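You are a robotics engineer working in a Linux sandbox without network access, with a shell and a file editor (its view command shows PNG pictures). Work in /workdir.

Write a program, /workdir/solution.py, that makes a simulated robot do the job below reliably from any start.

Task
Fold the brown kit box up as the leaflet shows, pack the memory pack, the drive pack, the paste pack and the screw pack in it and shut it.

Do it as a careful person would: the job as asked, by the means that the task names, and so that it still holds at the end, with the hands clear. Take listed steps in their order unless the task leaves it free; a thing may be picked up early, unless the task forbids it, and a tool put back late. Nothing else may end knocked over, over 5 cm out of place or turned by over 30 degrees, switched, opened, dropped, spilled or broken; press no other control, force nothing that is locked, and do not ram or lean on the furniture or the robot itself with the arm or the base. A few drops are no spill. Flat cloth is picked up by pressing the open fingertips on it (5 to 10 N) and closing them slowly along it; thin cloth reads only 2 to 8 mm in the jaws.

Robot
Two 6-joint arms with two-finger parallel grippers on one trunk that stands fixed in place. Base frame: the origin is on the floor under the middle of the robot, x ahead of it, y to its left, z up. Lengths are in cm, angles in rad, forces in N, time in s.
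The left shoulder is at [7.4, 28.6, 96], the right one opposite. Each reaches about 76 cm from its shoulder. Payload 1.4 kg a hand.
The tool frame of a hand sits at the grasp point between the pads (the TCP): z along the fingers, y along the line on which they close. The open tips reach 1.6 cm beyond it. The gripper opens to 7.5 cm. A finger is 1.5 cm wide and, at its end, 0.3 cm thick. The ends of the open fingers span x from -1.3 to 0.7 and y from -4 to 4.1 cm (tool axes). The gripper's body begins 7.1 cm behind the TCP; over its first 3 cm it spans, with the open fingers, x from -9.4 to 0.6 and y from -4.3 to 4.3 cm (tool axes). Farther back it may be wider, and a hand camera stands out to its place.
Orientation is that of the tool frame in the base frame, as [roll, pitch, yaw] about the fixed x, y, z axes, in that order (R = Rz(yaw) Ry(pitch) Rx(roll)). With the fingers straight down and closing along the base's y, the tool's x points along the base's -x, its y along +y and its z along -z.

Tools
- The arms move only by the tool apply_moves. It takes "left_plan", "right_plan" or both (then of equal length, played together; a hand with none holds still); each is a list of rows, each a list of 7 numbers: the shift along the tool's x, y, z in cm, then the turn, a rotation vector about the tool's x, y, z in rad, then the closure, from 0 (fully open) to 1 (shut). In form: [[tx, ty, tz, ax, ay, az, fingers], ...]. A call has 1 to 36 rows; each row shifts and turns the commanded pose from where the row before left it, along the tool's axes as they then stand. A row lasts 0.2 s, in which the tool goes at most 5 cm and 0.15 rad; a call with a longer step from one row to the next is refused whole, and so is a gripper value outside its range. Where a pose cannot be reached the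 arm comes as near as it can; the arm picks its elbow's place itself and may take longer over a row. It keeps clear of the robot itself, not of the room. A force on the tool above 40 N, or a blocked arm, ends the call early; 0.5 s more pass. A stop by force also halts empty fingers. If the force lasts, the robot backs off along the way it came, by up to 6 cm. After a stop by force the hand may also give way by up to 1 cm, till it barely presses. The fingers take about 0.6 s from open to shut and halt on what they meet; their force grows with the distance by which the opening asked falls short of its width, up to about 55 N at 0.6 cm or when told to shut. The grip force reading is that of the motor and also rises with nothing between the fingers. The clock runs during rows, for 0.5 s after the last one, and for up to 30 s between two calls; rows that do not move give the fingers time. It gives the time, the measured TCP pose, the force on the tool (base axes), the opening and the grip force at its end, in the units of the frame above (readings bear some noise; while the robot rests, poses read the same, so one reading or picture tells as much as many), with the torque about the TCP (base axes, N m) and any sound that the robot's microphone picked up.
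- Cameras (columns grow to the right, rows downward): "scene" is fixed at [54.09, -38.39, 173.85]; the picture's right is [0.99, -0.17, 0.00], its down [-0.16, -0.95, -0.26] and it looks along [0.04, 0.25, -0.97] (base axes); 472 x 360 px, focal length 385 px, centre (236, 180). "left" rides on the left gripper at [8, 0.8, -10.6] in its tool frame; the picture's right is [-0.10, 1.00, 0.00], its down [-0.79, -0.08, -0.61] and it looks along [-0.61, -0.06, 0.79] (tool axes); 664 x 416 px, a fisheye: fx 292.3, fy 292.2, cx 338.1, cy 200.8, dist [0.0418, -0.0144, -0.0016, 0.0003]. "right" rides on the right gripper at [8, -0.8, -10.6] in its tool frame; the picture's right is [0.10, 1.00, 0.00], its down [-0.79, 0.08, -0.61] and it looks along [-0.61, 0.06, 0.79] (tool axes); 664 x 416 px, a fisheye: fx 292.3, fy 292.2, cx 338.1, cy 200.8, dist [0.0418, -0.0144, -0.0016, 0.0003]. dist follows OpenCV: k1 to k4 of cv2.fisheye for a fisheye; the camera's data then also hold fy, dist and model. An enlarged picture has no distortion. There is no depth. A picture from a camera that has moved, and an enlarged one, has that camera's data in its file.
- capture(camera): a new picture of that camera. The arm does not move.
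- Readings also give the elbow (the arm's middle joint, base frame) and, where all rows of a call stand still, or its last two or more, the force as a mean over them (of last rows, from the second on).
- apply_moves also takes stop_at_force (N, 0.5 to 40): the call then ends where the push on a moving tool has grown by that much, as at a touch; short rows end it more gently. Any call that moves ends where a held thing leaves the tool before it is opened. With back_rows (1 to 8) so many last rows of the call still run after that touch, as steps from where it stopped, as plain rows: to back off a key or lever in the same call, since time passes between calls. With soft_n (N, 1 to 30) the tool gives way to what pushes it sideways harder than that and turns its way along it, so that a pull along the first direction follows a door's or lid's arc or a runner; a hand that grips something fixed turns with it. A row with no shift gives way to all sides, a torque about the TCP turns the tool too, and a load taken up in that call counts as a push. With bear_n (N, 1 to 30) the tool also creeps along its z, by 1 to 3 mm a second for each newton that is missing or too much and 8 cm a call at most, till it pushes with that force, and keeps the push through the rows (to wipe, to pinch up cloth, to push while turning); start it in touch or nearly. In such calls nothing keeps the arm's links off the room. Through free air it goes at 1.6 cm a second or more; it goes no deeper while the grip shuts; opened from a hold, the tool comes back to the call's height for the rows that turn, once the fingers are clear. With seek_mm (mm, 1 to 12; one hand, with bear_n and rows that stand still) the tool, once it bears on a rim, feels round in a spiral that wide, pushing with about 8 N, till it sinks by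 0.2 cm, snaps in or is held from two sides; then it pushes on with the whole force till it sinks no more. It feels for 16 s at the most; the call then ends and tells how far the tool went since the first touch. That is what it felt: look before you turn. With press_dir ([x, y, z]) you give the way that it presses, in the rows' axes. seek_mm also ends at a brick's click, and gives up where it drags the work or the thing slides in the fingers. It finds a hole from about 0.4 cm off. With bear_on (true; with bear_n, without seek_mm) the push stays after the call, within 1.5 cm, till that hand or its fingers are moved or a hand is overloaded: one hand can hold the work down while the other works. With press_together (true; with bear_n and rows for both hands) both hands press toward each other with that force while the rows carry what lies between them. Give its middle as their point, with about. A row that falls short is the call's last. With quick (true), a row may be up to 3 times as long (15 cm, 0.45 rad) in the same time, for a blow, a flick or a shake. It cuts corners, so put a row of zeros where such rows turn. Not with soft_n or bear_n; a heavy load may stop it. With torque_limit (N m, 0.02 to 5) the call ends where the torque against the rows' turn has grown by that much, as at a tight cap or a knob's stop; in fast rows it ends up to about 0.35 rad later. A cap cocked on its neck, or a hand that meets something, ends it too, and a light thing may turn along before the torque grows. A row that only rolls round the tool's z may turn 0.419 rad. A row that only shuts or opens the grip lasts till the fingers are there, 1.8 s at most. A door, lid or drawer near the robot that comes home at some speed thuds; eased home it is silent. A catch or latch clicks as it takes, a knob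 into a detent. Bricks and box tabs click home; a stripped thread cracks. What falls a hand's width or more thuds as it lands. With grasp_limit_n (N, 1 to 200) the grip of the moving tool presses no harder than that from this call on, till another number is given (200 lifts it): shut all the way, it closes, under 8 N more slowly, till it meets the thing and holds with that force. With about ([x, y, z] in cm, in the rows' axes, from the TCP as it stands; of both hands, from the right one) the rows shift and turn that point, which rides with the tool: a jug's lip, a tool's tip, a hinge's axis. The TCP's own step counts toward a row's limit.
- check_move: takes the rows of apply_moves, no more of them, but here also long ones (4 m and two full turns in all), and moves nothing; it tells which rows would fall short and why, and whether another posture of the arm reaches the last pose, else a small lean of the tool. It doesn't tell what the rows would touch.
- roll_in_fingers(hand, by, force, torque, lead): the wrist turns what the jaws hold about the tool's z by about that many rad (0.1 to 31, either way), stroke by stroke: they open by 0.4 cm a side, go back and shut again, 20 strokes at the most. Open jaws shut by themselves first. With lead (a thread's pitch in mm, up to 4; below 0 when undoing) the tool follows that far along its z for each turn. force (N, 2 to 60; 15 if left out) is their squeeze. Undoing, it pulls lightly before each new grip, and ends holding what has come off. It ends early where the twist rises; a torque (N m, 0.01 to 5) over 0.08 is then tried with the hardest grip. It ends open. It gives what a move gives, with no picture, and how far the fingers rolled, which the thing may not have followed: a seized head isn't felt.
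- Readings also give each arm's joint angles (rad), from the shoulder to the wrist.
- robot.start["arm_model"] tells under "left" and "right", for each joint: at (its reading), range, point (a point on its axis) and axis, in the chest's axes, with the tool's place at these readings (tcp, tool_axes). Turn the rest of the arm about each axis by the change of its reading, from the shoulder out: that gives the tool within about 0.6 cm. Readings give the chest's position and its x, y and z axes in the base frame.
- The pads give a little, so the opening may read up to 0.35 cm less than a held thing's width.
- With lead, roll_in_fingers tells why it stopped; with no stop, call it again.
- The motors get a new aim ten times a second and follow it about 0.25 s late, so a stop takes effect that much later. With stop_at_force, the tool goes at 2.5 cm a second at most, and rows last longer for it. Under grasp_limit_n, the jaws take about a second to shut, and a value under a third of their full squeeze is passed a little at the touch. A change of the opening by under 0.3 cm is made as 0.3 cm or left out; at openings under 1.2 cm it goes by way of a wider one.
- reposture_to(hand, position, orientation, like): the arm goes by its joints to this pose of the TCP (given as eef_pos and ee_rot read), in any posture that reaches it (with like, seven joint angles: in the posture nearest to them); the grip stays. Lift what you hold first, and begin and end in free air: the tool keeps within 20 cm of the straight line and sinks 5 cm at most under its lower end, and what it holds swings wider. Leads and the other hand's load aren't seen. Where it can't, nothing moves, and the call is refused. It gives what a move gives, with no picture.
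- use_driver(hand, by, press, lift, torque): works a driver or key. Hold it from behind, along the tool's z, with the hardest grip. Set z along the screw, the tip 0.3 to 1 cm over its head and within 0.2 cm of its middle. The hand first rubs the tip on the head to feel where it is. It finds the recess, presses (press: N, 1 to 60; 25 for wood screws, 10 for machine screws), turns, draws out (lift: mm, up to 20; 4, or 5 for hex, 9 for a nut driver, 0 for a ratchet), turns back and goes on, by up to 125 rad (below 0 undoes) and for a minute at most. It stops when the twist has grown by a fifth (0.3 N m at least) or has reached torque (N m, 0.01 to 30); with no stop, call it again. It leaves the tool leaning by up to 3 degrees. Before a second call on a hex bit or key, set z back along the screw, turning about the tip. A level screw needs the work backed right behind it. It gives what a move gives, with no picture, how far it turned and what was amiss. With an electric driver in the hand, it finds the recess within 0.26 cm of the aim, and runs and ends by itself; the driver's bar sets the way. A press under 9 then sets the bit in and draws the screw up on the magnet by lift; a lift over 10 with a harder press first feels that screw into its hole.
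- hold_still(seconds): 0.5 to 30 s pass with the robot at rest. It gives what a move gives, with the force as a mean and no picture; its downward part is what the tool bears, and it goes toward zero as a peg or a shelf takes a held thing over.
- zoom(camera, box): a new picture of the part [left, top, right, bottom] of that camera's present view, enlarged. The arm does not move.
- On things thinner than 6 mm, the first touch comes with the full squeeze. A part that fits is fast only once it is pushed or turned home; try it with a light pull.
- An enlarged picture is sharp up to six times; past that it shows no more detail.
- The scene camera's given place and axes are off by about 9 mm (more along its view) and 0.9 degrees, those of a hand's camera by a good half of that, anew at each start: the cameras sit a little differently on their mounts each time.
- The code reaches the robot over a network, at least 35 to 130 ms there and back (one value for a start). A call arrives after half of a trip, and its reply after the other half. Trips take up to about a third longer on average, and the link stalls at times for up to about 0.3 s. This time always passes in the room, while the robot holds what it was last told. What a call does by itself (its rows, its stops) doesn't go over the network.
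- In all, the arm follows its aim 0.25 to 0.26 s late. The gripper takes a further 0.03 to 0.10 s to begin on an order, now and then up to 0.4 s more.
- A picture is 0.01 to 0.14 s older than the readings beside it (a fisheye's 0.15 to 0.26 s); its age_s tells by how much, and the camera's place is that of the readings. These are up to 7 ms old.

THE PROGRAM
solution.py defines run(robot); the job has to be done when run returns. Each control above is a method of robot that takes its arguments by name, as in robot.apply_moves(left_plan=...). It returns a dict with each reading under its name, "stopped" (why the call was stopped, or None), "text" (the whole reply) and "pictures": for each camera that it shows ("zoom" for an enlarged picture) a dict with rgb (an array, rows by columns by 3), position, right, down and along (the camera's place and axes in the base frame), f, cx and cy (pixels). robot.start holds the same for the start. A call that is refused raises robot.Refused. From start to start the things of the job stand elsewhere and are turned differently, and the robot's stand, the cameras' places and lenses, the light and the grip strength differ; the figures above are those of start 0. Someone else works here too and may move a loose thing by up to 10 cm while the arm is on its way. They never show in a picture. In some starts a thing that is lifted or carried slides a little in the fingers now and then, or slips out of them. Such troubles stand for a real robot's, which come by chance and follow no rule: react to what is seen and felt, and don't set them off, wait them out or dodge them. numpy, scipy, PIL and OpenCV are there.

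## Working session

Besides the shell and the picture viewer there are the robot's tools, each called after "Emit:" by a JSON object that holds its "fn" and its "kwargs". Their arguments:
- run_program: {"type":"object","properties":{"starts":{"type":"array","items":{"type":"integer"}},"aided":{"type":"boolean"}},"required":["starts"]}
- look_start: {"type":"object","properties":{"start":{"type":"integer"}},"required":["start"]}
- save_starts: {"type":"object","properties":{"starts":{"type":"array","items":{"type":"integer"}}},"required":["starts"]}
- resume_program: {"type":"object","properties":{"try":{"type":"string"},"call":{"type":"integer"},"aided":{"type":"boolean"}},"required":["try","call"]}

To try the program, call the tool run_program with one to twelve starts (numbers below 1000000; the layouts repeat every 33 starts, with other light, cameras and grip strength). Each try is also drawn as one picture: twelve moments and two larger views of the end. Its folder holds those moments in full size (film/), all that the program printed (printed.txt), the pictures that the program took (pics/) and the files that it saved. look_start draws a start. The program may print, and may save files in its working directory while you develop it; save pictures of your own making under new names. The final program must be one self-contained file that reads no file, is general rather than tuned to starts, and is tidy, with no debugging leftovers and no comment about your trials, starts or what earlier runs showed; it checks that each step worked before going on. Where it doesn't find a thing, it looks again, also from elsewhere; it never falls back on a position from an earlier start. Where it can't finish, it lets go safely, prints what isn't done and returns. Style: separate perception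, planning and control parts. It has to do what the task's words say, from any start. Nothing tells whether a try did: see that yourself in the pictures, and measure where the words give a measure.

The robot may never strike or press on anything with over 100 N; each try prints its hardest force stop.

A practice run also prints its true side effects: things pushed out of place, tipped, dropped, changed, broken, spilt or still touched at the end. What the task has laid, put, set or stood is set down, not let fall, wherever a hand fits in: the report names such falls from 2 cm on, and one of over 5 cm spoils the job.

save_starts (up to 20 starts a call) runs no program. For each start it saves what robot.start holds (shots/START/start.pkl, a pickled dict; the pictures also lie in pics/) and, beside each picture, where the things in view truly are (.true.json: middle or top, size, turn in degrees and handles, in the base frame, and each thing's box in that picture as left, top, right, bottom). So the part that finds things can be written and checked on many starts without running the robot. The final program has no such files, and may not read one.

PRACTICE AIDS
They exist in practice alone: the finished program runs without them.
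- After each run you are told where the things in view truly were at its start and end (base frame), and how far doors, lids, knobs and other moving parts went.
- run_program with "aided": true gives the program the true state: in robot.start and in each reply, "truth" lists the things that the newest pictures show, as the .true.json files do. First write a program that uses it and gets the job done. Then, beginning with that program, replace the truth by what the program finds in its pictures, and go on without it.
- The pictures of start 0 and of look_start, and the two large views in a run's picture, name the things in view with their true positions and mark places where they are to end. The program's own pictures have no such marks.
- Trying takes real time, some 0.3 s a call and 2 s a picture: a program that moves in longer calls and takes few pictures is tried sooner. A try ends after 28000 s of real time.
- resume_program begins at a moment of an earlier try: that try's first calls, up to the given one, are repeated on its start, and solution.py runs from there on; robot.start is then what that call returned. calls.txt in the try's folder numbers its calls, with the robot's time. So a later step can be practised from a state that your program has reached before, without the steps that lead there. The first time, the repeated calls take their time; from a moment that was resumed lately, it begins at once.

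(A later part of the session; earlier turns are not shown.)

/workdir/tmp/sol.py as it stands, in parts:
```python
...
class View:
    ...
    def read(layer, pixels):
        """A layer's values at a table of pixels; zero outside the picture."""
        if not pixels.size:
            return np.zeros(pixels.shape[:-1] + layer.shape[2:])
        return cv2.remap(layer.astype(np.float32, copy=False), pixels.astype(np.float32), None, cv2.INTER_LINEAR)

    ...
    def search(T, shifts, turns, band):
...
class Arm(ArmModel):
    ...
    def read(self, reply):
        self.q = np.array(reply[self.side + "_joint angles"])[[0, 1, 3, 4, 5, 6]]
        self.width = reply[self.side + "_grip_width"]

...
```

```bash
cd /workdir; cat src/30_perception*
```

```text
# ======================================================================== perception: pictures

def opened(mask, size):
    return cv2.morphologyEx(mask.astype(np.uint8), cv2.MORPH_OPEN, np.ones((size, size), np.uint8))


class View:
    """A picture, the kinds of surface in it, and where its camera stood."""

    def __init__(self, picture, arm=None):
        self.lens, self.arm = picture, arm
        axes = np.column_stack([picture[name] for name in ("right", "down", "along")])
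        self.pose = pose(picture["position"], turn(turn_vec(axes)))
        if arm:
            self.q, self.mount = arm.rest, inv(forward(arm.side, arm.q)) @ self.pose
            self.pose = self.placed(arm.errors)
        logs = np.log(cv2.GaussianBlur(picture["rgb"].astype(np.float32), (0, 0), 0.7) + 6)
        self.warm, self.tint, bright = (logs @ np.float32(mix) for mix in ([1, 0, -1], [-1, 2, -1], [1 / 3] * 3))
        plain = (np.abs(self.tint - 0.15) < 0.3) & (bright > 3)
        blue = self.warm[plain & (self.warm < -0.25)]
        self.table_warm = np.median(blue) if len(blue) > 500 else -0.58
        warm = self.warm - np.clip(0.6 * (self.table_warm + 0.58), -0.1, 0.1)
        self.table, self.card = plain & (warm < -0.2), plain & (warm > 0.29)
        self.known = 1 - cv2.dilate(opened(~(self.table | self.card), 6), np.ones((5, 5), np.uint8))
        self.brown = np.clip(warm / 0.4, -1, 1)
        dx, dy = (cv2.Sobel(bright, -1, *order) / 8 for order in ((1, 0), (0, 1)))
        self.contrast = cv2.GaussianBlur(np.dstack([dx * dx, 2 * dx * dy, dy * dy]), (0, 0), 1.3)

    def placed(self, errors):
        """The hand camera's pose, given its arm's errors."""
        return self.arm.pose_at(self.q, errors) @ self.mount @ pose(errors[9:12], turn(errors[12:15]))

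    @property
    def eye(self):
        return self.pose[:3, 3]

    def project(self, points):
        d, lens = (points - self.eye) @ self.pose[:3, :3], self.lens
        across = np.maximum(norm(d[..., :2]), 1e-9)
        angle = np.arctan2(across, d[..., 2])
        spread = angle * np.polyval([*lens["dist"][::-1], 1], angle ** 2) if "dist" in lens else np.tan(np.minimum(angle, 1.5))
        return d[..., :2] * (spread / across)[..., None] * [lens["f"], lens.get("fy", lens["f"])] + [lens["cx"] - 0.5, lens["cy"] - 0.5]

    @staticmethod
    def read(layer, pixels):
        """A layer's values at a table of pixels; zero outside the picture."""
        if not pixels.size:
            return np.zeros(pixels.shape[:-1] + layer.shape[2:])
        return cv2.remap(layer.astype(np.float32, copy=False), pixels.astype(np.float32), None, cv2.INTER_LINEAR)

    def at(self, layer, points):
        return self.read(layer, self.project(points))


# ======================================================================== perception: the box

def blank_raster():
    """Which panel, counted from one, covers each square millimetre of the flat blank."""
    raster = np.zeros((600, 600), np.uint8)
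    for number, name in enumerate(NAMES, 1):
        cv2.fillPoly(raster, [np.int32((PANELS[name].outline[:, ::-1] + 30) * 160 - 8)], number, shift=4)
    return raster


def panel_at(flat):
    cell = np.clip((flat[..., :2] + 30) * 10, 0, 599).astype(int)
    return RASTER[cell[..., 0], cell[..., 1]].astype(int) - 1


def blank_edges():
    """Points along the panels' outlines, with the way out of the panel, its number, and whether the card is cut there."""
    rows = []
    for number, name in enumerate(NAMES):
        outline = PANELS[name].outline
        for a, b in zip(outline, np.roll(outline, -1, 0)):
            out = unit(b - a)[::-1] * [1, -1]
            out *= -1 if inside(outline, (a + b) / 2 + 0.02 * out) else 1
            count = int(norm(b - a) / 0.7)
            rows += [[*(a + (b - a) * (k + 0.5) / count), 0, *out, 0, number] for k in range(count)]
    rows = np.array(rows)
    points, outs, numbers = rows[:, :3], rows[:, 3:6], rows[:, 6].astype(int)
    parents = np.array([NAMES.index(PANELS[name].parent or name) for name in NAMES])
    beyond = panel_at(points + 0.25 * outs)
    return points, outs, numbers, (beyond < 0) | ((parents[beyond] != numbers) & (parents[numbers] != beyond))


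RASTER = blank_raster()
EDGE_POINTS, EDGE_OUTS, EDGE_PANELS, EDGE_CUT = blank_edges()
Edges = namedtuple("Edges", "panel flat point pixel normal rim")
Edges.__doc__ = "Points of the card's edges that a view should show; rim tells which have the table behind them."
Sighting = namedtuple("Sighting", "box angles")


def panel_poses(sighting):
    return sighting.box @ np.array(list(frames(sighting.angles).values()))


def card_depth(poses, eye, points):
    """How far beyond each point the sight line through it first meets card."""
    back = inv(poses)
    start, ends = spot(back, eye)[:, None], apply(back, points)
    share = start[..., 2] / np.where(ends[..., 2] == start[..., 2], 1e-9, start[..., 2] - ends[..., 2])
    met = (share > 0) & (panel_at(start + share[..., None] * (ends - start)) == np.arange(len(poses))[:, None])
    return np.where(met, share - 1, np.inf).min(0) * norm(points - eye)


def visible_edges(view, poses):
    T = poses[EDGE_PANELS]
    middle, out, face = spot(T, EDGE_POINTS), rotate(T, EDGE_OUTS), T[:, :3, 2]
    sight = unit(view.eye - middle)
    along, cut_seen = np.cross(face, out), (out * sight).sum(1)
    aside = unit(np.cross(along, sight))
    aside *= np.sign((aside * out).sum(1))[:, None]
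    behind = card_depth(poses, view.eye, middle + 0.4 * aside)
    rim = np.isinf(behind)
    keep = (card_depth(poses, view.eye, middle - 0.1 * aside) > -0.5) & (rim | EDGE_CUT & (behind > 0.7))
    keep &= norm(np.cross(along, sight)) > 0.4
    flat = EDGE_POINTS + np.outer(CARD / 2 * np.sign((face * aside).sum(1)) * (rim | (cut_seen < 0.1)), UP)
    point = spot(T[keep], flat[keep])
    pixel = view.project(point)
    normal = unit(view.project(point + 0.1 * along[keep]) - pixel)[:, ::-1] * [1, -1]
    normal *= np.sign((normal * (view.project(point + 0.1 * aside[keep]) - pixel)).sum(1))[:, None]
    return Edges(EDGE_PANELS[keep], flat[keep], point, pixel, normal, rim[keep])


def edge_response(view, edges, reach):
    """How much the picture looks like each edge at each pixel across it, and where it can tell."""
    pixels = edges.pixel[:, None] + np.arange(-reach - 3, reach + 4)[:, None] * edges.normal[:, None]
    brown, (x, y) = view.read(view.brown, pixels), edges.normal.T
    contrast = np.sqrt(np.abs(view.read(view.contrast, pixels[:, 3:-3]) @ np.c_[x * x, x * y, y * y][..., None]))[..., 0]
    step = (brown[:, 1:-5] + brown[:, 2:-4] - brown[:, 4:-2] - brown[:, 5:-1]) / 3.4
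    line = 1.3 * contrast / (contrast + 0.04) - 0.15 + np.minimum(brown[:, 6:], 0)
    known = view.read(view.known, pixels[:, 3:-3]) > 0.9
    return np.where(edges.rim[:, None], step, line) + np.minimum(brown[:, :-6], 0), known


def panel_scores(views, sighting):
    """For each panel, how well its edges lie on those in the pictures, and how many of their points show."""
    poses, totals = panel_poses(sighting), np.zeros((2, len(NAMES)))
    for view in views:
        edges = visible_edges(view, poses)
        response, known = edge_response(view, edges, 2)
        for total, weights in zip(totals, (known[:, 2] * (response.max(1) - 0.4), known[:, 2])):
            total += np.bincount(edges.panel, weights, len(NAMES))
    return totals


def agreement(views, sighting):
    score, count = panel_scores(views, sighting).sum(1)
    return score / (count + 20)


def pivot(view):
    return spot(view.arm.pose_at(view.q), [0, 0, TIP]) if view.arm else view.eye


FIXED = 1e-6


def loose_folds(angles):
    """The creases whose angles have to be measured: not those that are locked, nor the back wall's while it is fresh."""
    locked = TUCKED if angles["top"] == TUCKED["top"] else ()
    return [name for name in HINGES if name not in locked and (name != "back" or angles[name])]


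def fit(views, guess, reaches, box_spread, angle_spread, view_spread):
    """Draws the model's edges onto those in the pictures, searching ever fewer pixels across them.

    The box's pose, its loose folds and each camera's pose may stray by their spreads. Gives the fitted
    sighting, and for each view its camera's shift and turn with how firmly these are fixed.
    """
    loose = loose_folds(guess.angles)
    spread = np.r_[box_spread * np.array([1, 1, 0.05]), [angle_spread if name in loose else FIXED for name in HINGES],
                   np.tile(np.repeat(view_spread, 3), len(views))]
    own, x, moved = 3 + len(HINGES), np.zeros(len(spread)), [copy.copy(view) for view in views]
    pivots = [pivot(view) for view in views]

    def sighting(x):
        return Sighting(guess.box @ pose([x[0], x[1], 0], rz(x[2])),
                        {name: guess.angles[name] + change * (name in loose) for name, change in zip(HINGES, x[3:own])})

    for reach in reaches:
        poses, rows, misses, weights = panel_poses(sighting(x)), [], [], []
        slopes = np.array([(panel_poses(sighting(x + step)) - poses) / 1e-4 if free else 0 * poses
                           for step, free in zip(1e-4 * np.eye(len(x))[:own], spread > 1e-5)])
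        for n, view in enumerate(moved):
            twist = x[own + 6 * n:own + 6 * n + 6]
            view.pose = pose(pivots[n] + twist[:3], turn(twist[3:])) @ pose(-pivots[n]) @ views[n].pose
            edges = visible_edges(view, poses)
            response, known = edge_response(view, edges, reach + 1)
            best = 1 + np.where(known, response - 0.15 * np.linspace(-1, 1, 2 * reach + 3) ** 2, -1)[:, 1:-1].argmax(1)
            before, peak, after = (response[np.arange(len(best)), best + k] for k in (-1, 0, 1))
            misses.append(best - reach - 1 + np.clip((after - before) / np.maximum(4 * peak - 2 * before - 2 * after, 1e-3), -0.5, 0.5))
            weights.append(known[np.arange(len(best)), best] * np.clip(3 * (peak - 0.35), 0, 1) * np.where(edges.rim, 1, 0.6))
            pull = np.stack([((view.project(edges.point + d) - edges.pixel) * edges.normal).sum(1) for d in np.eye(3) / 100], 1) * 100
            row = np.zeros((len(pull), len(x)))
            row[:, :own] = (spot(slopes[:, edges.panel], edges.flat) * pull).sum(-1).T
            row[:, own + 6 * n:own + 6 * n + 6] = -np.c_[pull, np.cross(edges.point - pivots[n], pull)]
            rows.append(row)
        rows, misses, weights, step = np.vstack(rows) * spread, np.concatenate(misses), np.concatenate(weights) / 4, 0 * x
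        for scale in np.geomspace(max(reach, 3), 1 + reach / 8, 5):
            weighted = rows.T * weights / (1 + ((misses - rows @ step) / scale) ** 2) ** 2
            firmness = weighted @ rows
            step = np.linalg.solve(firmness + np.eye(len(x)), weighted @ misses - x / spread)
        x = x + step * spread
    firmness = firmness / np.outer(spread, spread)
    return sighting(x), [(view.pose, firmness[k:k + 6, k:k + 6]) for view, k in zip(moved, range(own, len(x), 6))]


CELL = 0.5
GRID = np.stack(np.meshgrid(np.arange(0, 100, CELL), np.arange(-70, 80, CELL), [TABLE], indexing="ij"), -1)[:, :, 0]


def on_table(eye, points):
    return eye + (points - eye) * ((eye[2] - TABLE) / (eye[2] - points[..., 2]))[..., None]


def locate(views, guess, yaws, within):
    """The pose at which the card's outline, folded as guessed, best covers the brown in the pictures."""
    plans = [view.at((view.card * 1.0 - view.table - 0.3 * (1 - view.known)), GRID[::2, ::2]) for view in views]
    plans, corner = [np.pad(plan, 30) for plan in plans], GRID[0, 0]
    far = norm(GRID[::2, ::2] - guess.box[:3, 3]) > within
    best = (-np.inf, None)
    for yaw in yaws:
        poses, cover = panel_poses(guess._replace(box=guess.box @ pose(R=rz(yaw)))), 0
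        for view, plan in zip(views, plans):
            shape = np.zeros((61, 61), np.float32)
            for T, name in zip(poses, NAMES):
                outline = on_table(view.eye, apply(T, np.pad(PANELS[name].outline, ((0, 0), (0, 1))))) - guess.box[:3, 3]
                cv2.fillPoly(shape, [np.int32((outline[:, 1::-1] + 30) * 16)], 1, shift=4)
            cover = cover + cv2.matchTemplate(plan, shape, cv2.TM_CCORR)
        cell = np.unravel_index(np.where(far, -np.inf, cover).argmax(), cover.shape)
        if cover[cell] > best[0]:
            best = (cover[cell], pose(corner + [*cell, 0], guess.box[:3, :3] @ rz(yaw)))
    return guess._replace(box=best[1])


def scan(views, sighting, name):
    """The sighting with this crease at the angle that suits the pictures best."""
    angles = np.arange(0.1, 112, 1.5) if name in ("back", "lid", "front") else np.arange(-32 * (name in EARS), 112, 4) + 0.1
    options = [sighting._replace(angles={**sighting.angles, name: a}) for a in (sighting.angles[name], *angles)]
    scores = np.array([panel_scores(views, option)[0].sum() for option in options])
    scores[0] += 2
    return options[scores.argmax()]


CALIBRATED = (0.1, 0.004)


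def refine(views, guess):
    """Fits the box from a guess, and seeks the angle of each panel that does not show where it should."""
    found = fit(views, guess, (22, 14, 8, 5), 2, 2, CALIBRATED)[0]
    for name in loose_folds(guess.angles):
        score, count = panel_scores(views, found)[:, [NAMES.index(member) for member in family(name)]]
        if score[0] < 0.2 * count[0] + 1 and score.sum() < 0.3 * count.sum() + 1:
            found = fit(views, scan(views, found, name), (5,), 0.5, 2, CALIBRATED)[0]
    return fit(views, found, (6, 4, 3), 0.5, 3, CALIBRATED)[0]


def track(views, guesses):
    """The sighting that suits the pictures best, and how well; a box that is far from its guessed place is sought."""
    def best(options):
        return max(((agreement(views, found), found) for found in options), key=lambda option: option[0])

    rough = best(fit(views, guess, (22, 14, 8, 5), 2, 5, CALIBRATED)[0] for guess in guesses)
    if rough[0] < 0.22:
        sought = [locate(views, locate(views, guess, rad(np.arange(-60, 61, 6)), 20), rad(np.arange(-6, 7, 2)), 5)
                  for guess in guesses]
        rough = best([rough[1]] + [fit(views, guess, (22, 14, 8, 5), 2, 5, CALIBRATED)[0] for guess in sought])
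    return best([refine(views, rough[1])])


# ======================================================================== perception: the arms' errors

ERROR_SPREAD = np.r_[0.012, 0.018, 0.012, [0.04] * 3, 1.2, 0.5, 0.4, [0.4] * 3, [0.007] * 3]


def resect(view, box, spread):
    """Where the camera stood as seen from the flat blank, with a matrix that weighs a shift and turn from there."""
    guess = Sighting(box, FLAT)
    own = copy.copy(view)
    if spread[0] > 0.5:
        own.pose = box @ inv(locate([view], guess, rad(np.arange(-9, 10, 3)), 8).box) @ view.pose
    (camera, firmness), = fit([own], guess, (24, 16, 10, 6, 4, 3), FIXED, FIXED, spread)[1]
    own.pose = camera
    if agreement([own], guess) < 0.25:
        return None
    doubt = np.linalg.inv(firmness + 1e-3 * np.eye(6)) + np.diag(np.repeat([0.07, 0.003], 3) ** 2)
    return inv(box) @ camera, np.linalg.cholesky(np.linalg.inv(doubt)).T


def adjust(fixes, arms, box):
    """Sets the arms' errors so that the cameras stand where they were found from the blank; gives the blank's pose."""
    def unpack(x):
        return box @ pose([x[0], x[1], 0], rz(x[2])), dict(zip(SIDES, x[3:].reshape(2, -1) * ERROR_SPREAD))

    def misses(x):
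        blank, errors = unpack(x)
        rows = [x[:3] / 5, x[3:]]
        for view, camera, weights in fixes:
            D = view.placed(errors[view.arm.side]) @ inv(blank @ camera)
            rows.append(weights @ np.r_[spot(D, tips[view]) - tips[view], turn_vec(D[:3, :3])])
        return np.concatenate(rows)

    tips = {view: pivot(view) for view, _, _ in fixes}
    start = np.concatenate([np.zeros(3)] + [arms[side].errors / ERROR_SPREAD for side in SIDES])
    blank, errors = unpack(least_squares(misses, start, loss="soft_l1", f_scale=2, max_nfev=12).x)
    for side in SIDES:
        arms[side].errors = errors[side]
    for view, _, _ in fixes:
        view.pose = view.placed(view.arm.errors)
    return blank


# ======================================================================== perception: the packs and the table

def pack_colour(view, name):
    """How much each pixel has the pack's colour, from 0 to 1."""
    def above(layer, least, span=0.4):
        return np.clip((layer - least) / span, 0, 1)

    warm, tint = view.warm, view.tint
    if name == "drive":
        return (0.35 * above(-warm, 0.05, 0.3) + 0.65 * above(-warm, 0.08 - view.table_warm, 0.3)) * above(-tint, -0.7, 0.3)
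    if name == "memory":
        return above(-tint, 0.1) * above(warm, 0.1)
    return above(tint, 0.3) * (above(warm, 0.35) if name == "screw" else above(-warm, -0.75))


def block_outline(size):
    """Points round the top of a block, and the level way out from each."""
    points, outs = [], []
    for axis, sign in itertools.product((0, 1), (1, -1)):
        along = np.linspace(-1, 1, int(size[1 - axis] / 0.8) + 2) * (size[1 - axis] / 2 - 0.4)
        points.append(np.eye(3)[axis] * sign * size[axis] / 2 + np.outer(along, np.eye(3)[1 - axis]) + size[2] / 2 * UP)
        outs.append(np.tile(np.eye(3)[axis] * sign, (len(along), 1)))
    return np.vstack(points), np.vstack(outs)


def outline_match(view, colour, size, poses, band):
    """How well the colour ends, within this band, at the outline of a block at each pose, and how sharp its top's edges are."""
    top, outs = block_outline(size)
    top, outs = apply(poses, top), outs @ np.swapaxes(poses[:, :3, :3], 1, 2)
    foot = top - (((view.eye - top) * outs).sum(-1) > 0)[..., None] * size[2] * poses[:, None, :3, 2]
    ends = [sum(view.at(colour, edge - off * outs) - view.at(colour, edge + off * outs) for off in (0.3 * band, band)) / 2
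            for edge in (top, foot)]
    contrast = np.sqrt(view.at(view.contrast, top) @ [1, 0, 1])
    return np.maximum(*ends).mean(1), (contrast / (contrast + 0.05) + 0.3 * ends[1]).mean(1)


def colour_patches(view, colour, size, around, within):
    """Middles of the patches of the colour that might be the pack or a part of it."""
    axis = np.arange(-within - 5, within + 5, 0.25)
    plane = np.stack(np.meshgrid(axis, axis, [0], indexing="ij"), -1)[:, :, 0] + around
    _, _, stats, middles = cv2.connectedComponentsWithStats(opened(view.at(colour, plane) > 0.55, 3))
    share = stats[:, cv2.CC_STAT_AREA] / 16 / (size[0] * size[1])
    return [plane[0, 0] + [*middle[::-1] / 4, 0] for middle in middles[(share > 0.3) & (share < 3)]]


def find_pack(views, name, guess, within):
    """The pack's pose near the guess, or None. Near and steep views count the more; a far place must match the better."""
    size, colours = PACKS[name], [pack_colour(view, name) for view in views]

    def search(T, shifts, turns, band):
        steps = np.array(list(itertools.product(shifts, shifts, rad(turns))))
        poses = T @ pose(steps * [1, 1, 0], rz(steps[:, 2]))
        matches, sharp = np.swapaxes([outline_match(view, colour, size, poses, band) for view, colour in zip(views, colours)], 0, 1)
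        sights = np.array([view.eye - T[:3, 3] for view in views])
        weights = matches.max(1).clip(0.01) ** 2 * sights[:, 2] / norm(sights) ** 2
        best = (weights @ (matches + (band < 0.6) * sharp)).argmax()
        return matches[:, best].max(), poses[best]

    middles, found = [guess[:3, 3]], []
    for view, colour in zip(views, colours):
        for middle in colour_patches(view, colour, size, guess[:3, 3], within):
            if norm(middle - guess[:3, 3]) < within + 2 and norm(middle - middles).min() > 1.2:
                middles.append(middle)
    for middle, turned in [(middles[0], 20)] + [(middle, 90) for middle in middles]:
        T = search(pose(middle, guess[:3, :3]), np.linspace(-1.8, 1.8, 7), np.arange(-turned, turned + 1, 10), 0.9)[1]
        match, T = search(T, np.linspace(-0.9, 0.9, 11), np.arange(-9, 10, 3), 0.5)
        T = search(T, np.linspace(-0.21, 0.21, 7), np.arange(-3, 4), 0.3)[1]
        far, angle = gap(T, guess)
        if far < within:
            found.append((match - min(0.2, 0.06 * far + 0.2 * angle), T))
    match, T = max(found, key=lambda option: option[0], default=(0, None))
    return T if match > 0.22 else None


def tray_under(packs):
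    """The tray's pose from the packs that lie on it in a row."""
    ranks = [list(PACKS).index(name) - 1.5 for name in packs]
    along, middle = np.polyfit(ranks, [T[:2, 3] for T in packs.values()], 1)
    return pose([*middle, TABLE], rz(np.arctan2(along[1], along[0]) - np.pi / 2))


def find_tray(views, guess):
    """The pose near the guess at which the tray's outline best parts tray from table, or None."""
    step, reach = 0.25, 33
    axis = np.arange(-reach, reach + step, step)
    plane = apply(guess, np.stack(np.meshgrid(axis, axis, [TRAY[2] / 2], indexing="ij"), -1)[:, :, 0])
    plans = [view.at(1.0 - 2 * (view.table | view.card), plane) for view in views]
    plan = sum(plans) / np.maximum(sum(np.abs(plans)), 1)
    near, best = np.abs(axis) <= 18.5, (0.55, None)
    for yaw in rad(np.arange(-45, 45.1, 1.5)):
        flat = np.stack(np.meshgrid(axis[near], axis[near], indexing="ij"), -1) @ rz(yaw)[:2, :2]
        depth = (TRAY[:2] / 2 - np.abs(flat)).min(-1)
        shape = np.sign(depth) * (np.abs(depth) < 1.5)
        match = cv2.matchTemplate(np.float32(plan), np.float32(shape / np.abs(shape).sum()), cv2.TM_CCORR)
        cell = np.array(np.unravel_index(match.argmax(), match.shape))
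        if match.max() > best[0]:
            best = (match.max(), guess @ pose([*(cell - (len(match) - 1) / 2) * step, 0], rz(yaw)))
    return best[1]


def convex_cells(cells):
    mask = np.zeros(GRID.shape[:2], np.uint8)
    return cv2.fillConvexPoly(mask, cv2.convexHull(np.int32(cells[:, ::-1])), 1) > 0


def map_table(views, box, tray):
    """Which cells of the grid the table covers, which of them are bare, and points on what stands about.

    What lies beyond the table as seen from the robot counts as standing there, up to where a camera saw past it.
    """
    def seen_bare(points):
        bare = np.zeros(points.shape[:-1], bool)
        for view in views:
            ground = on_table(view.eye, points)
            steep = (points[..., 2] < view.eye[2] - 3) & (unit(view.eye - ground)[..., 2] > 0.4)
            bare |= steep & (view.at(opened(view.table, 3), ground) > 0.9)
        return bare

    blank = ndimage.binary_dilation(panel_at(apply(inv(box), GRID)) >= 0, iterations=2)
    on_tray = block_distance(np.abs(apply(inv(tray), GRID)[..., :2]) - TRAY[:2] / 2) < 1.5
    bare = ndimage.binary_opening(seen_bare(GRID) | blank, iterations=2)
    parts = ndimage.label(bare)[0]
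    bare = parts == np.bincount(parts[blank & bare]).argmax()
    cells, robot = np.argwhere(bare | on_tray), -GRID[0, 0, :2] / CELL
    table = convex_cells(np.argwhere(bare))
    beyond = convex_cells(np.vstack([cells, robot + 4 * (cells - robot)])) & (GRID[..., 0] > BODY_FRONT)
    taken = ndimage.binary_opening(beyond & ~bare & ~on_tray, iterations=3)
    points = GRID[::4, ::4, None] + np.outer(np.arange(1, 30, 2), UP)
    solid = taken[::4, ::4, None] & (np.cumsum(seen_bare(points.reshape(-1, 15, 3)), 1) == 0).reshape(points.shape[:-1])
    return table, taken, points[solid & ~ndimage.binary_erosion(solid, border_value=1)]
```

```bash
cd /workdir; cat x/tr.py x/st.py x/aa.py
```

```text
from draw import *
import sol
def load_look(f):
    V,G,found,t=pickle.load(open(f,'rb')); views=[]
    for lens,side,P,piv in V:
        v=View({**lens,'rgb':cv2.imdecode(lens['rgb'],1)}); v.pose=P; v.piv=piv; views.append(v)
    return views,[Sighting(*g) for g in G],Sighting(*found),t and Sighting(*t)
sol.pivot=lambda v:v.piv if getattr(v,'piv',None) is not None else v.eye
if __name__=='__main__':
    import cProfile,pstats
    def f():
        for p in sorted(glob.glob('/workdir/runs/064*/look_*.pkl'))[::4]:
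            t0=time.time(); views,G,found,t=load_look(p); t1=time.time(); s,r=track(views,G); print(p[-8:-4],'%.1f %.1f'%(t1-t0,time.time()-t1),end=' | ')
    cProfile.run('f()','/tmp/pr'); pstats.Stats('/tmp/pr').sort_stats('cumtime').print_stats(12)
from draw import *
import sol
def load_state(f):
    n,A,truth,gauge,room,scene,tries,h=pickle.load(open(f,'rb'))
    class R(dict): pass
    rig=R()
    for k,d in A.items(): rig[k]=Arm(k); rig[k].__dict__.update(d,goal=Way(*d['goal']))
    r=Room(); r.__dict__.update(room)
    return rig,r,truth
from st import *
import re
for f in sorted(glob.glob('/workdir/runs/%s*/armarm.txt'%sys.argv[1])):
    last=-9
    for l in open(f):
        n,ql,qr,wl,wr,odd=eval(l); ok=n>last+6; last=n
        if not ok: continue
        B=[balls(ArmModel(s),np.array(q)[[0,1,3,4,5,6]],w) for s,q,w in (('left',ql,wl),('right',qr,wr))]
        D=norm(B[0][:,None]-B[1])-BALL_RADII[:,None]-BALL_RADII; G=D-(GUARD_RADII-BALL_RADII)[:,None]-(GUARD_RADII-BALL_RADII)
        o=np.argsort(D,None)[:3]
        print(f.split('/')[-2],n,'guard %.1f'%G.min(),[(int(k//len(D)),int(k%len(D)),round(float(D.flat[k]),1)) for k in o],wl,wr,re.sub(r'.*meet the other arm; ','',odd[0])[:40])
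```

```bash
cd /workdir/x; export OPENBLAS_NUM_THREADS=1; timeout 100 python3 aa.py 06 | cut -c1-130; cd ..; for r in runs/06[456]*; do grep -v -E '^  \. |^# state|JUMP|^move|ASSIST|!!' $r/log.txt | grep -A1 -E '^TASK fold (ear|heel)' | grep -v '^--' | python3 -c "
import sys,re
L=sys.stdin.read().split('\n')
for a,b in zip(L,L[1:]):
    m=re.match(r'TASK fold (\w+) (\w+) cost (\S+) z (\S+)',a)
    if m and 'look' in b:
        n=m[1]; g=lambda k:(re.search(' '+k+r'=(-?\d+)',b) or [0,0])[1]
        print('$r'[5:].replace('_start','s'),n,m[2][0],m[3],m[4],'->',g(n),'s',g('side'+n[-1]),end=' | ')
print()"; done
```

```text
066_start0 423 guard -0.2 [(27, 6, 2.8), (27, 7, 3.1), (33, 11, 3.2)] 0.0 7.47 short by 0.9 cm and 0.0 rad)
066_start13 112 guard 2.9 [(20, 6, 3.7), (20, 7, 4.5), (17, 6, 5.1)] 0.0 7.5 short by 0.9 cm and 0.017 rad)
066_start20 229 guard 2.5 [(1, 28, 4.9), (0, 28, 5.1), (2, 28, 5.3)] 5.89 0.0 short by 1.3 cm and 0.087 rad)
066_start20 283 guard 2.1 [(2, 31, 5.0), (4, 31, 5.1), (2, 30, 5.4)] 3.8 0.0 short by 0.3 cm and 0.035 rad)
066_start4 1023 guard 0.2 [(26, 20, 2.6), (13, 8, 2.9), (13, 7, 3.1)] 5.19 0.0 short by 0.5 cm and 0.017 rad)
064s9 heelL l 2.6 0.3,-0.2,-0.9 -> 89 s 80 | 064s9 earR r 3.5 -0.5,0.5,-0.7 -> 84 s 86 | 064s9 earL r 2.9 0.0,0.6,-0.8 -> 91 s 79 | 064s9 heelR l 2.7 -0.3,-0.3,-0.9 -> 85 s 84 | 

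066s0 heelL l 2.5 0.3,-0.2,-0.9 -> 86 s 80 | 066s0 earR r 3.0 -0.3,0.5,-0.8 -> 60 s 82 | 066s0 earR r 2.4 -0.3,0.5,-0.8 -> 65 s 80 | 066s0 earR r 2.3 -0.3,0.5,-0.8 -> 65 s 74 | 066s0 earR r 2.3 -0.3,0.5,-0.8 -> 65 s 72 | 066s0 earR r 2.3 -0.3,0.5,-0.8 -> 65 s 71 | 066s0 earR r 2.3 -0.3,0.5,-0.8 -> 65 s 71 | 
066s13 heelL l 2.5 0.2,0.0,-1.0 -> 87 s 82 | 066s13 heelR l 3.0 -0.2,-0.3,-0.9 -> 86 s 84 | 066s13 earR r 3.5 -0.4,0.6,-0.7 -> 86 s 83 | 066s13 earL r 3.0 0.0,0.6,-0.8 -> 91 s 83 | 
066s20 heelL l 2.5 0.3,-0.2,-0.9 -> 88 s 80 | 066s20 earR r 3.4 -0.3,0.4,-0.8 -> 84 s 81 | 066s20 heelR l 3.3 -0.3,-0.2,-0.9 -> 80 s 85 | 066s20 earL r 2.8 0.0,0.6,-0.8 -> 90 s 80 | 
066s4 heelL l 2.6 0.3,0.2,-0.9 -> 89 s 80 | 066s4 heelR l 2.6 -0.2,-0.3,-0.9 -> 86 s 82 | 066s4 earR r 3.4 -0.3,0.5,-0.8 -> 82 s 82 | 066s4 earL r 3.0 0.0,0.6,-0.8 -> 84 s 81 | 
```

```bash
cd /workdir; grep -A16 -m2 'TASK fold earR' runs/066_start0/log.txt | tail -15 | cut -c1-110; grep -A13 -m1 'TASK fold earR' runs/066_start20/log.txt | cut -c1-110
```

```text
  . hold m -0.5,-0.0,-0.3 f 0.1,0.1,-6.6 [40.7,6.0,-21] earR=60
  . near m -0.1,0.1,-0.0 f 0.4,-0.5,0.5 [40.7,6.0,-21] earR=60
  . ~ m -0.4,0.3,-0.0 f 0.4,-1.6,1.5 [40.7,6.0,-21] earR=66
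  . ~ m 0.4,0.1,0.2 f 0.1,0.1,-0.4 [40.7,6.0,-21] earR=78
  . ~ m 0.3,-0.1,-0.1 f 0.2,0.6,-0.5 [40.7,6.0,-21] earR=94
  . ~ m 0.2,-0.1,-0.2 f 0.6,1.0,-0.4 [40.7,6.0,-21] earR=112
  . ~ m 0.3,-0.1,-0.3 f 0.3,-0.3,0.9 [40.7,6.0,-21] earR=111
  . ~ m 0.3,0.1,0.2 f 0.2,-0.3,0.9 [40.7,6.0,-21] earR=112
  . over m 0.3,0.0,0.2 f 0.1,-0.3,1.0 [40.7,6.0,-21] earR=112
  . away m 0.0,-0.1,-0.1 f 0.1,0.4,-0.2 [40.7,6.0,-21] earR=65
  . through m 0.0,-0.1,-0.1 f 0.1,0.4,-0.2 [40.7,6.0,-21] earR=65
 look422 0.41 d -0.0,0.1,-0.9 [40.7,6.0,-21] lid=16 sideL=82 earL=-13 heelL=86 sideR=80 earR=65 heelR=-13 | ER
# state 422 call 422
TASK fold earR right cost 2.3 z -0.3,0.5,-0.8 hold 3.0,3.5,-8.0 t=743 real=1105
  !! 749.7 423 left hand OOR: row 14 (row 14: the arm would meet the other arm; short by 0.9 cm and 0.0 rad)']
TASK fold earR right cost 3.4 z -0.3,0.4,-0.8 hold -0.0,3.5,-8.0 t=510 real=759
  . check258 53/103 d 0.0,-0.2,0.2
  . hold m -0.3,0.2,-0.3 f -0.3,0.4,-6.6 [31.5,7.9,-8] earR=-16
  . near m -0.1,0.0,-0.0 f -0.1,-0.6,0.6 [31.5,7.9,-8] earR=-16
  . ~ m -0.2,0.2,-0.0 f 0.5,-0.8,1.4 [31.5,7.9,-8] earR=-11
  . ~ m 0.2,0.1,0.2 f -0.8,-1.0,0.5 [31.5,7.9,-8] earR=4
  . ~ m 0.1,-0.1,-0.2 f -0.8,-0.2,-0.1 [31.5,7.9,-8] earR=25
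  . ~ m 0.1,-0.0,-0.1 f -0.4,0.3,0.3 [31.5,7.9,-8] earR=47
  . ~ m 0.2,0.1,0.1 f -0.1,0.5,0.4 [31.5,7.9,-8] earR=68
  . ~ m 0.3,0.1,0.1 f -0.1,0.7,0.1 [31.5,7.9,-8] earR=90
  . ~ m 0.1,0.0,0.1 f 0.0,0.3,0.1 [31.5,7.9,-8] earR=109
  . ~ m 0.2,-0.0,0.2 f 0.4,0.6,0.3 [31.5,7.9,-8] earR=124
  . ~ m 0.3,0.1,-0.1 f -0.1,-1.0,1.3 [31.5,7.9,-8] earR=142
  . over m 0.4,0.1,-0.0 f -0.1,-0.9,1.1 [31.5,7.9,-8] earR=142
```

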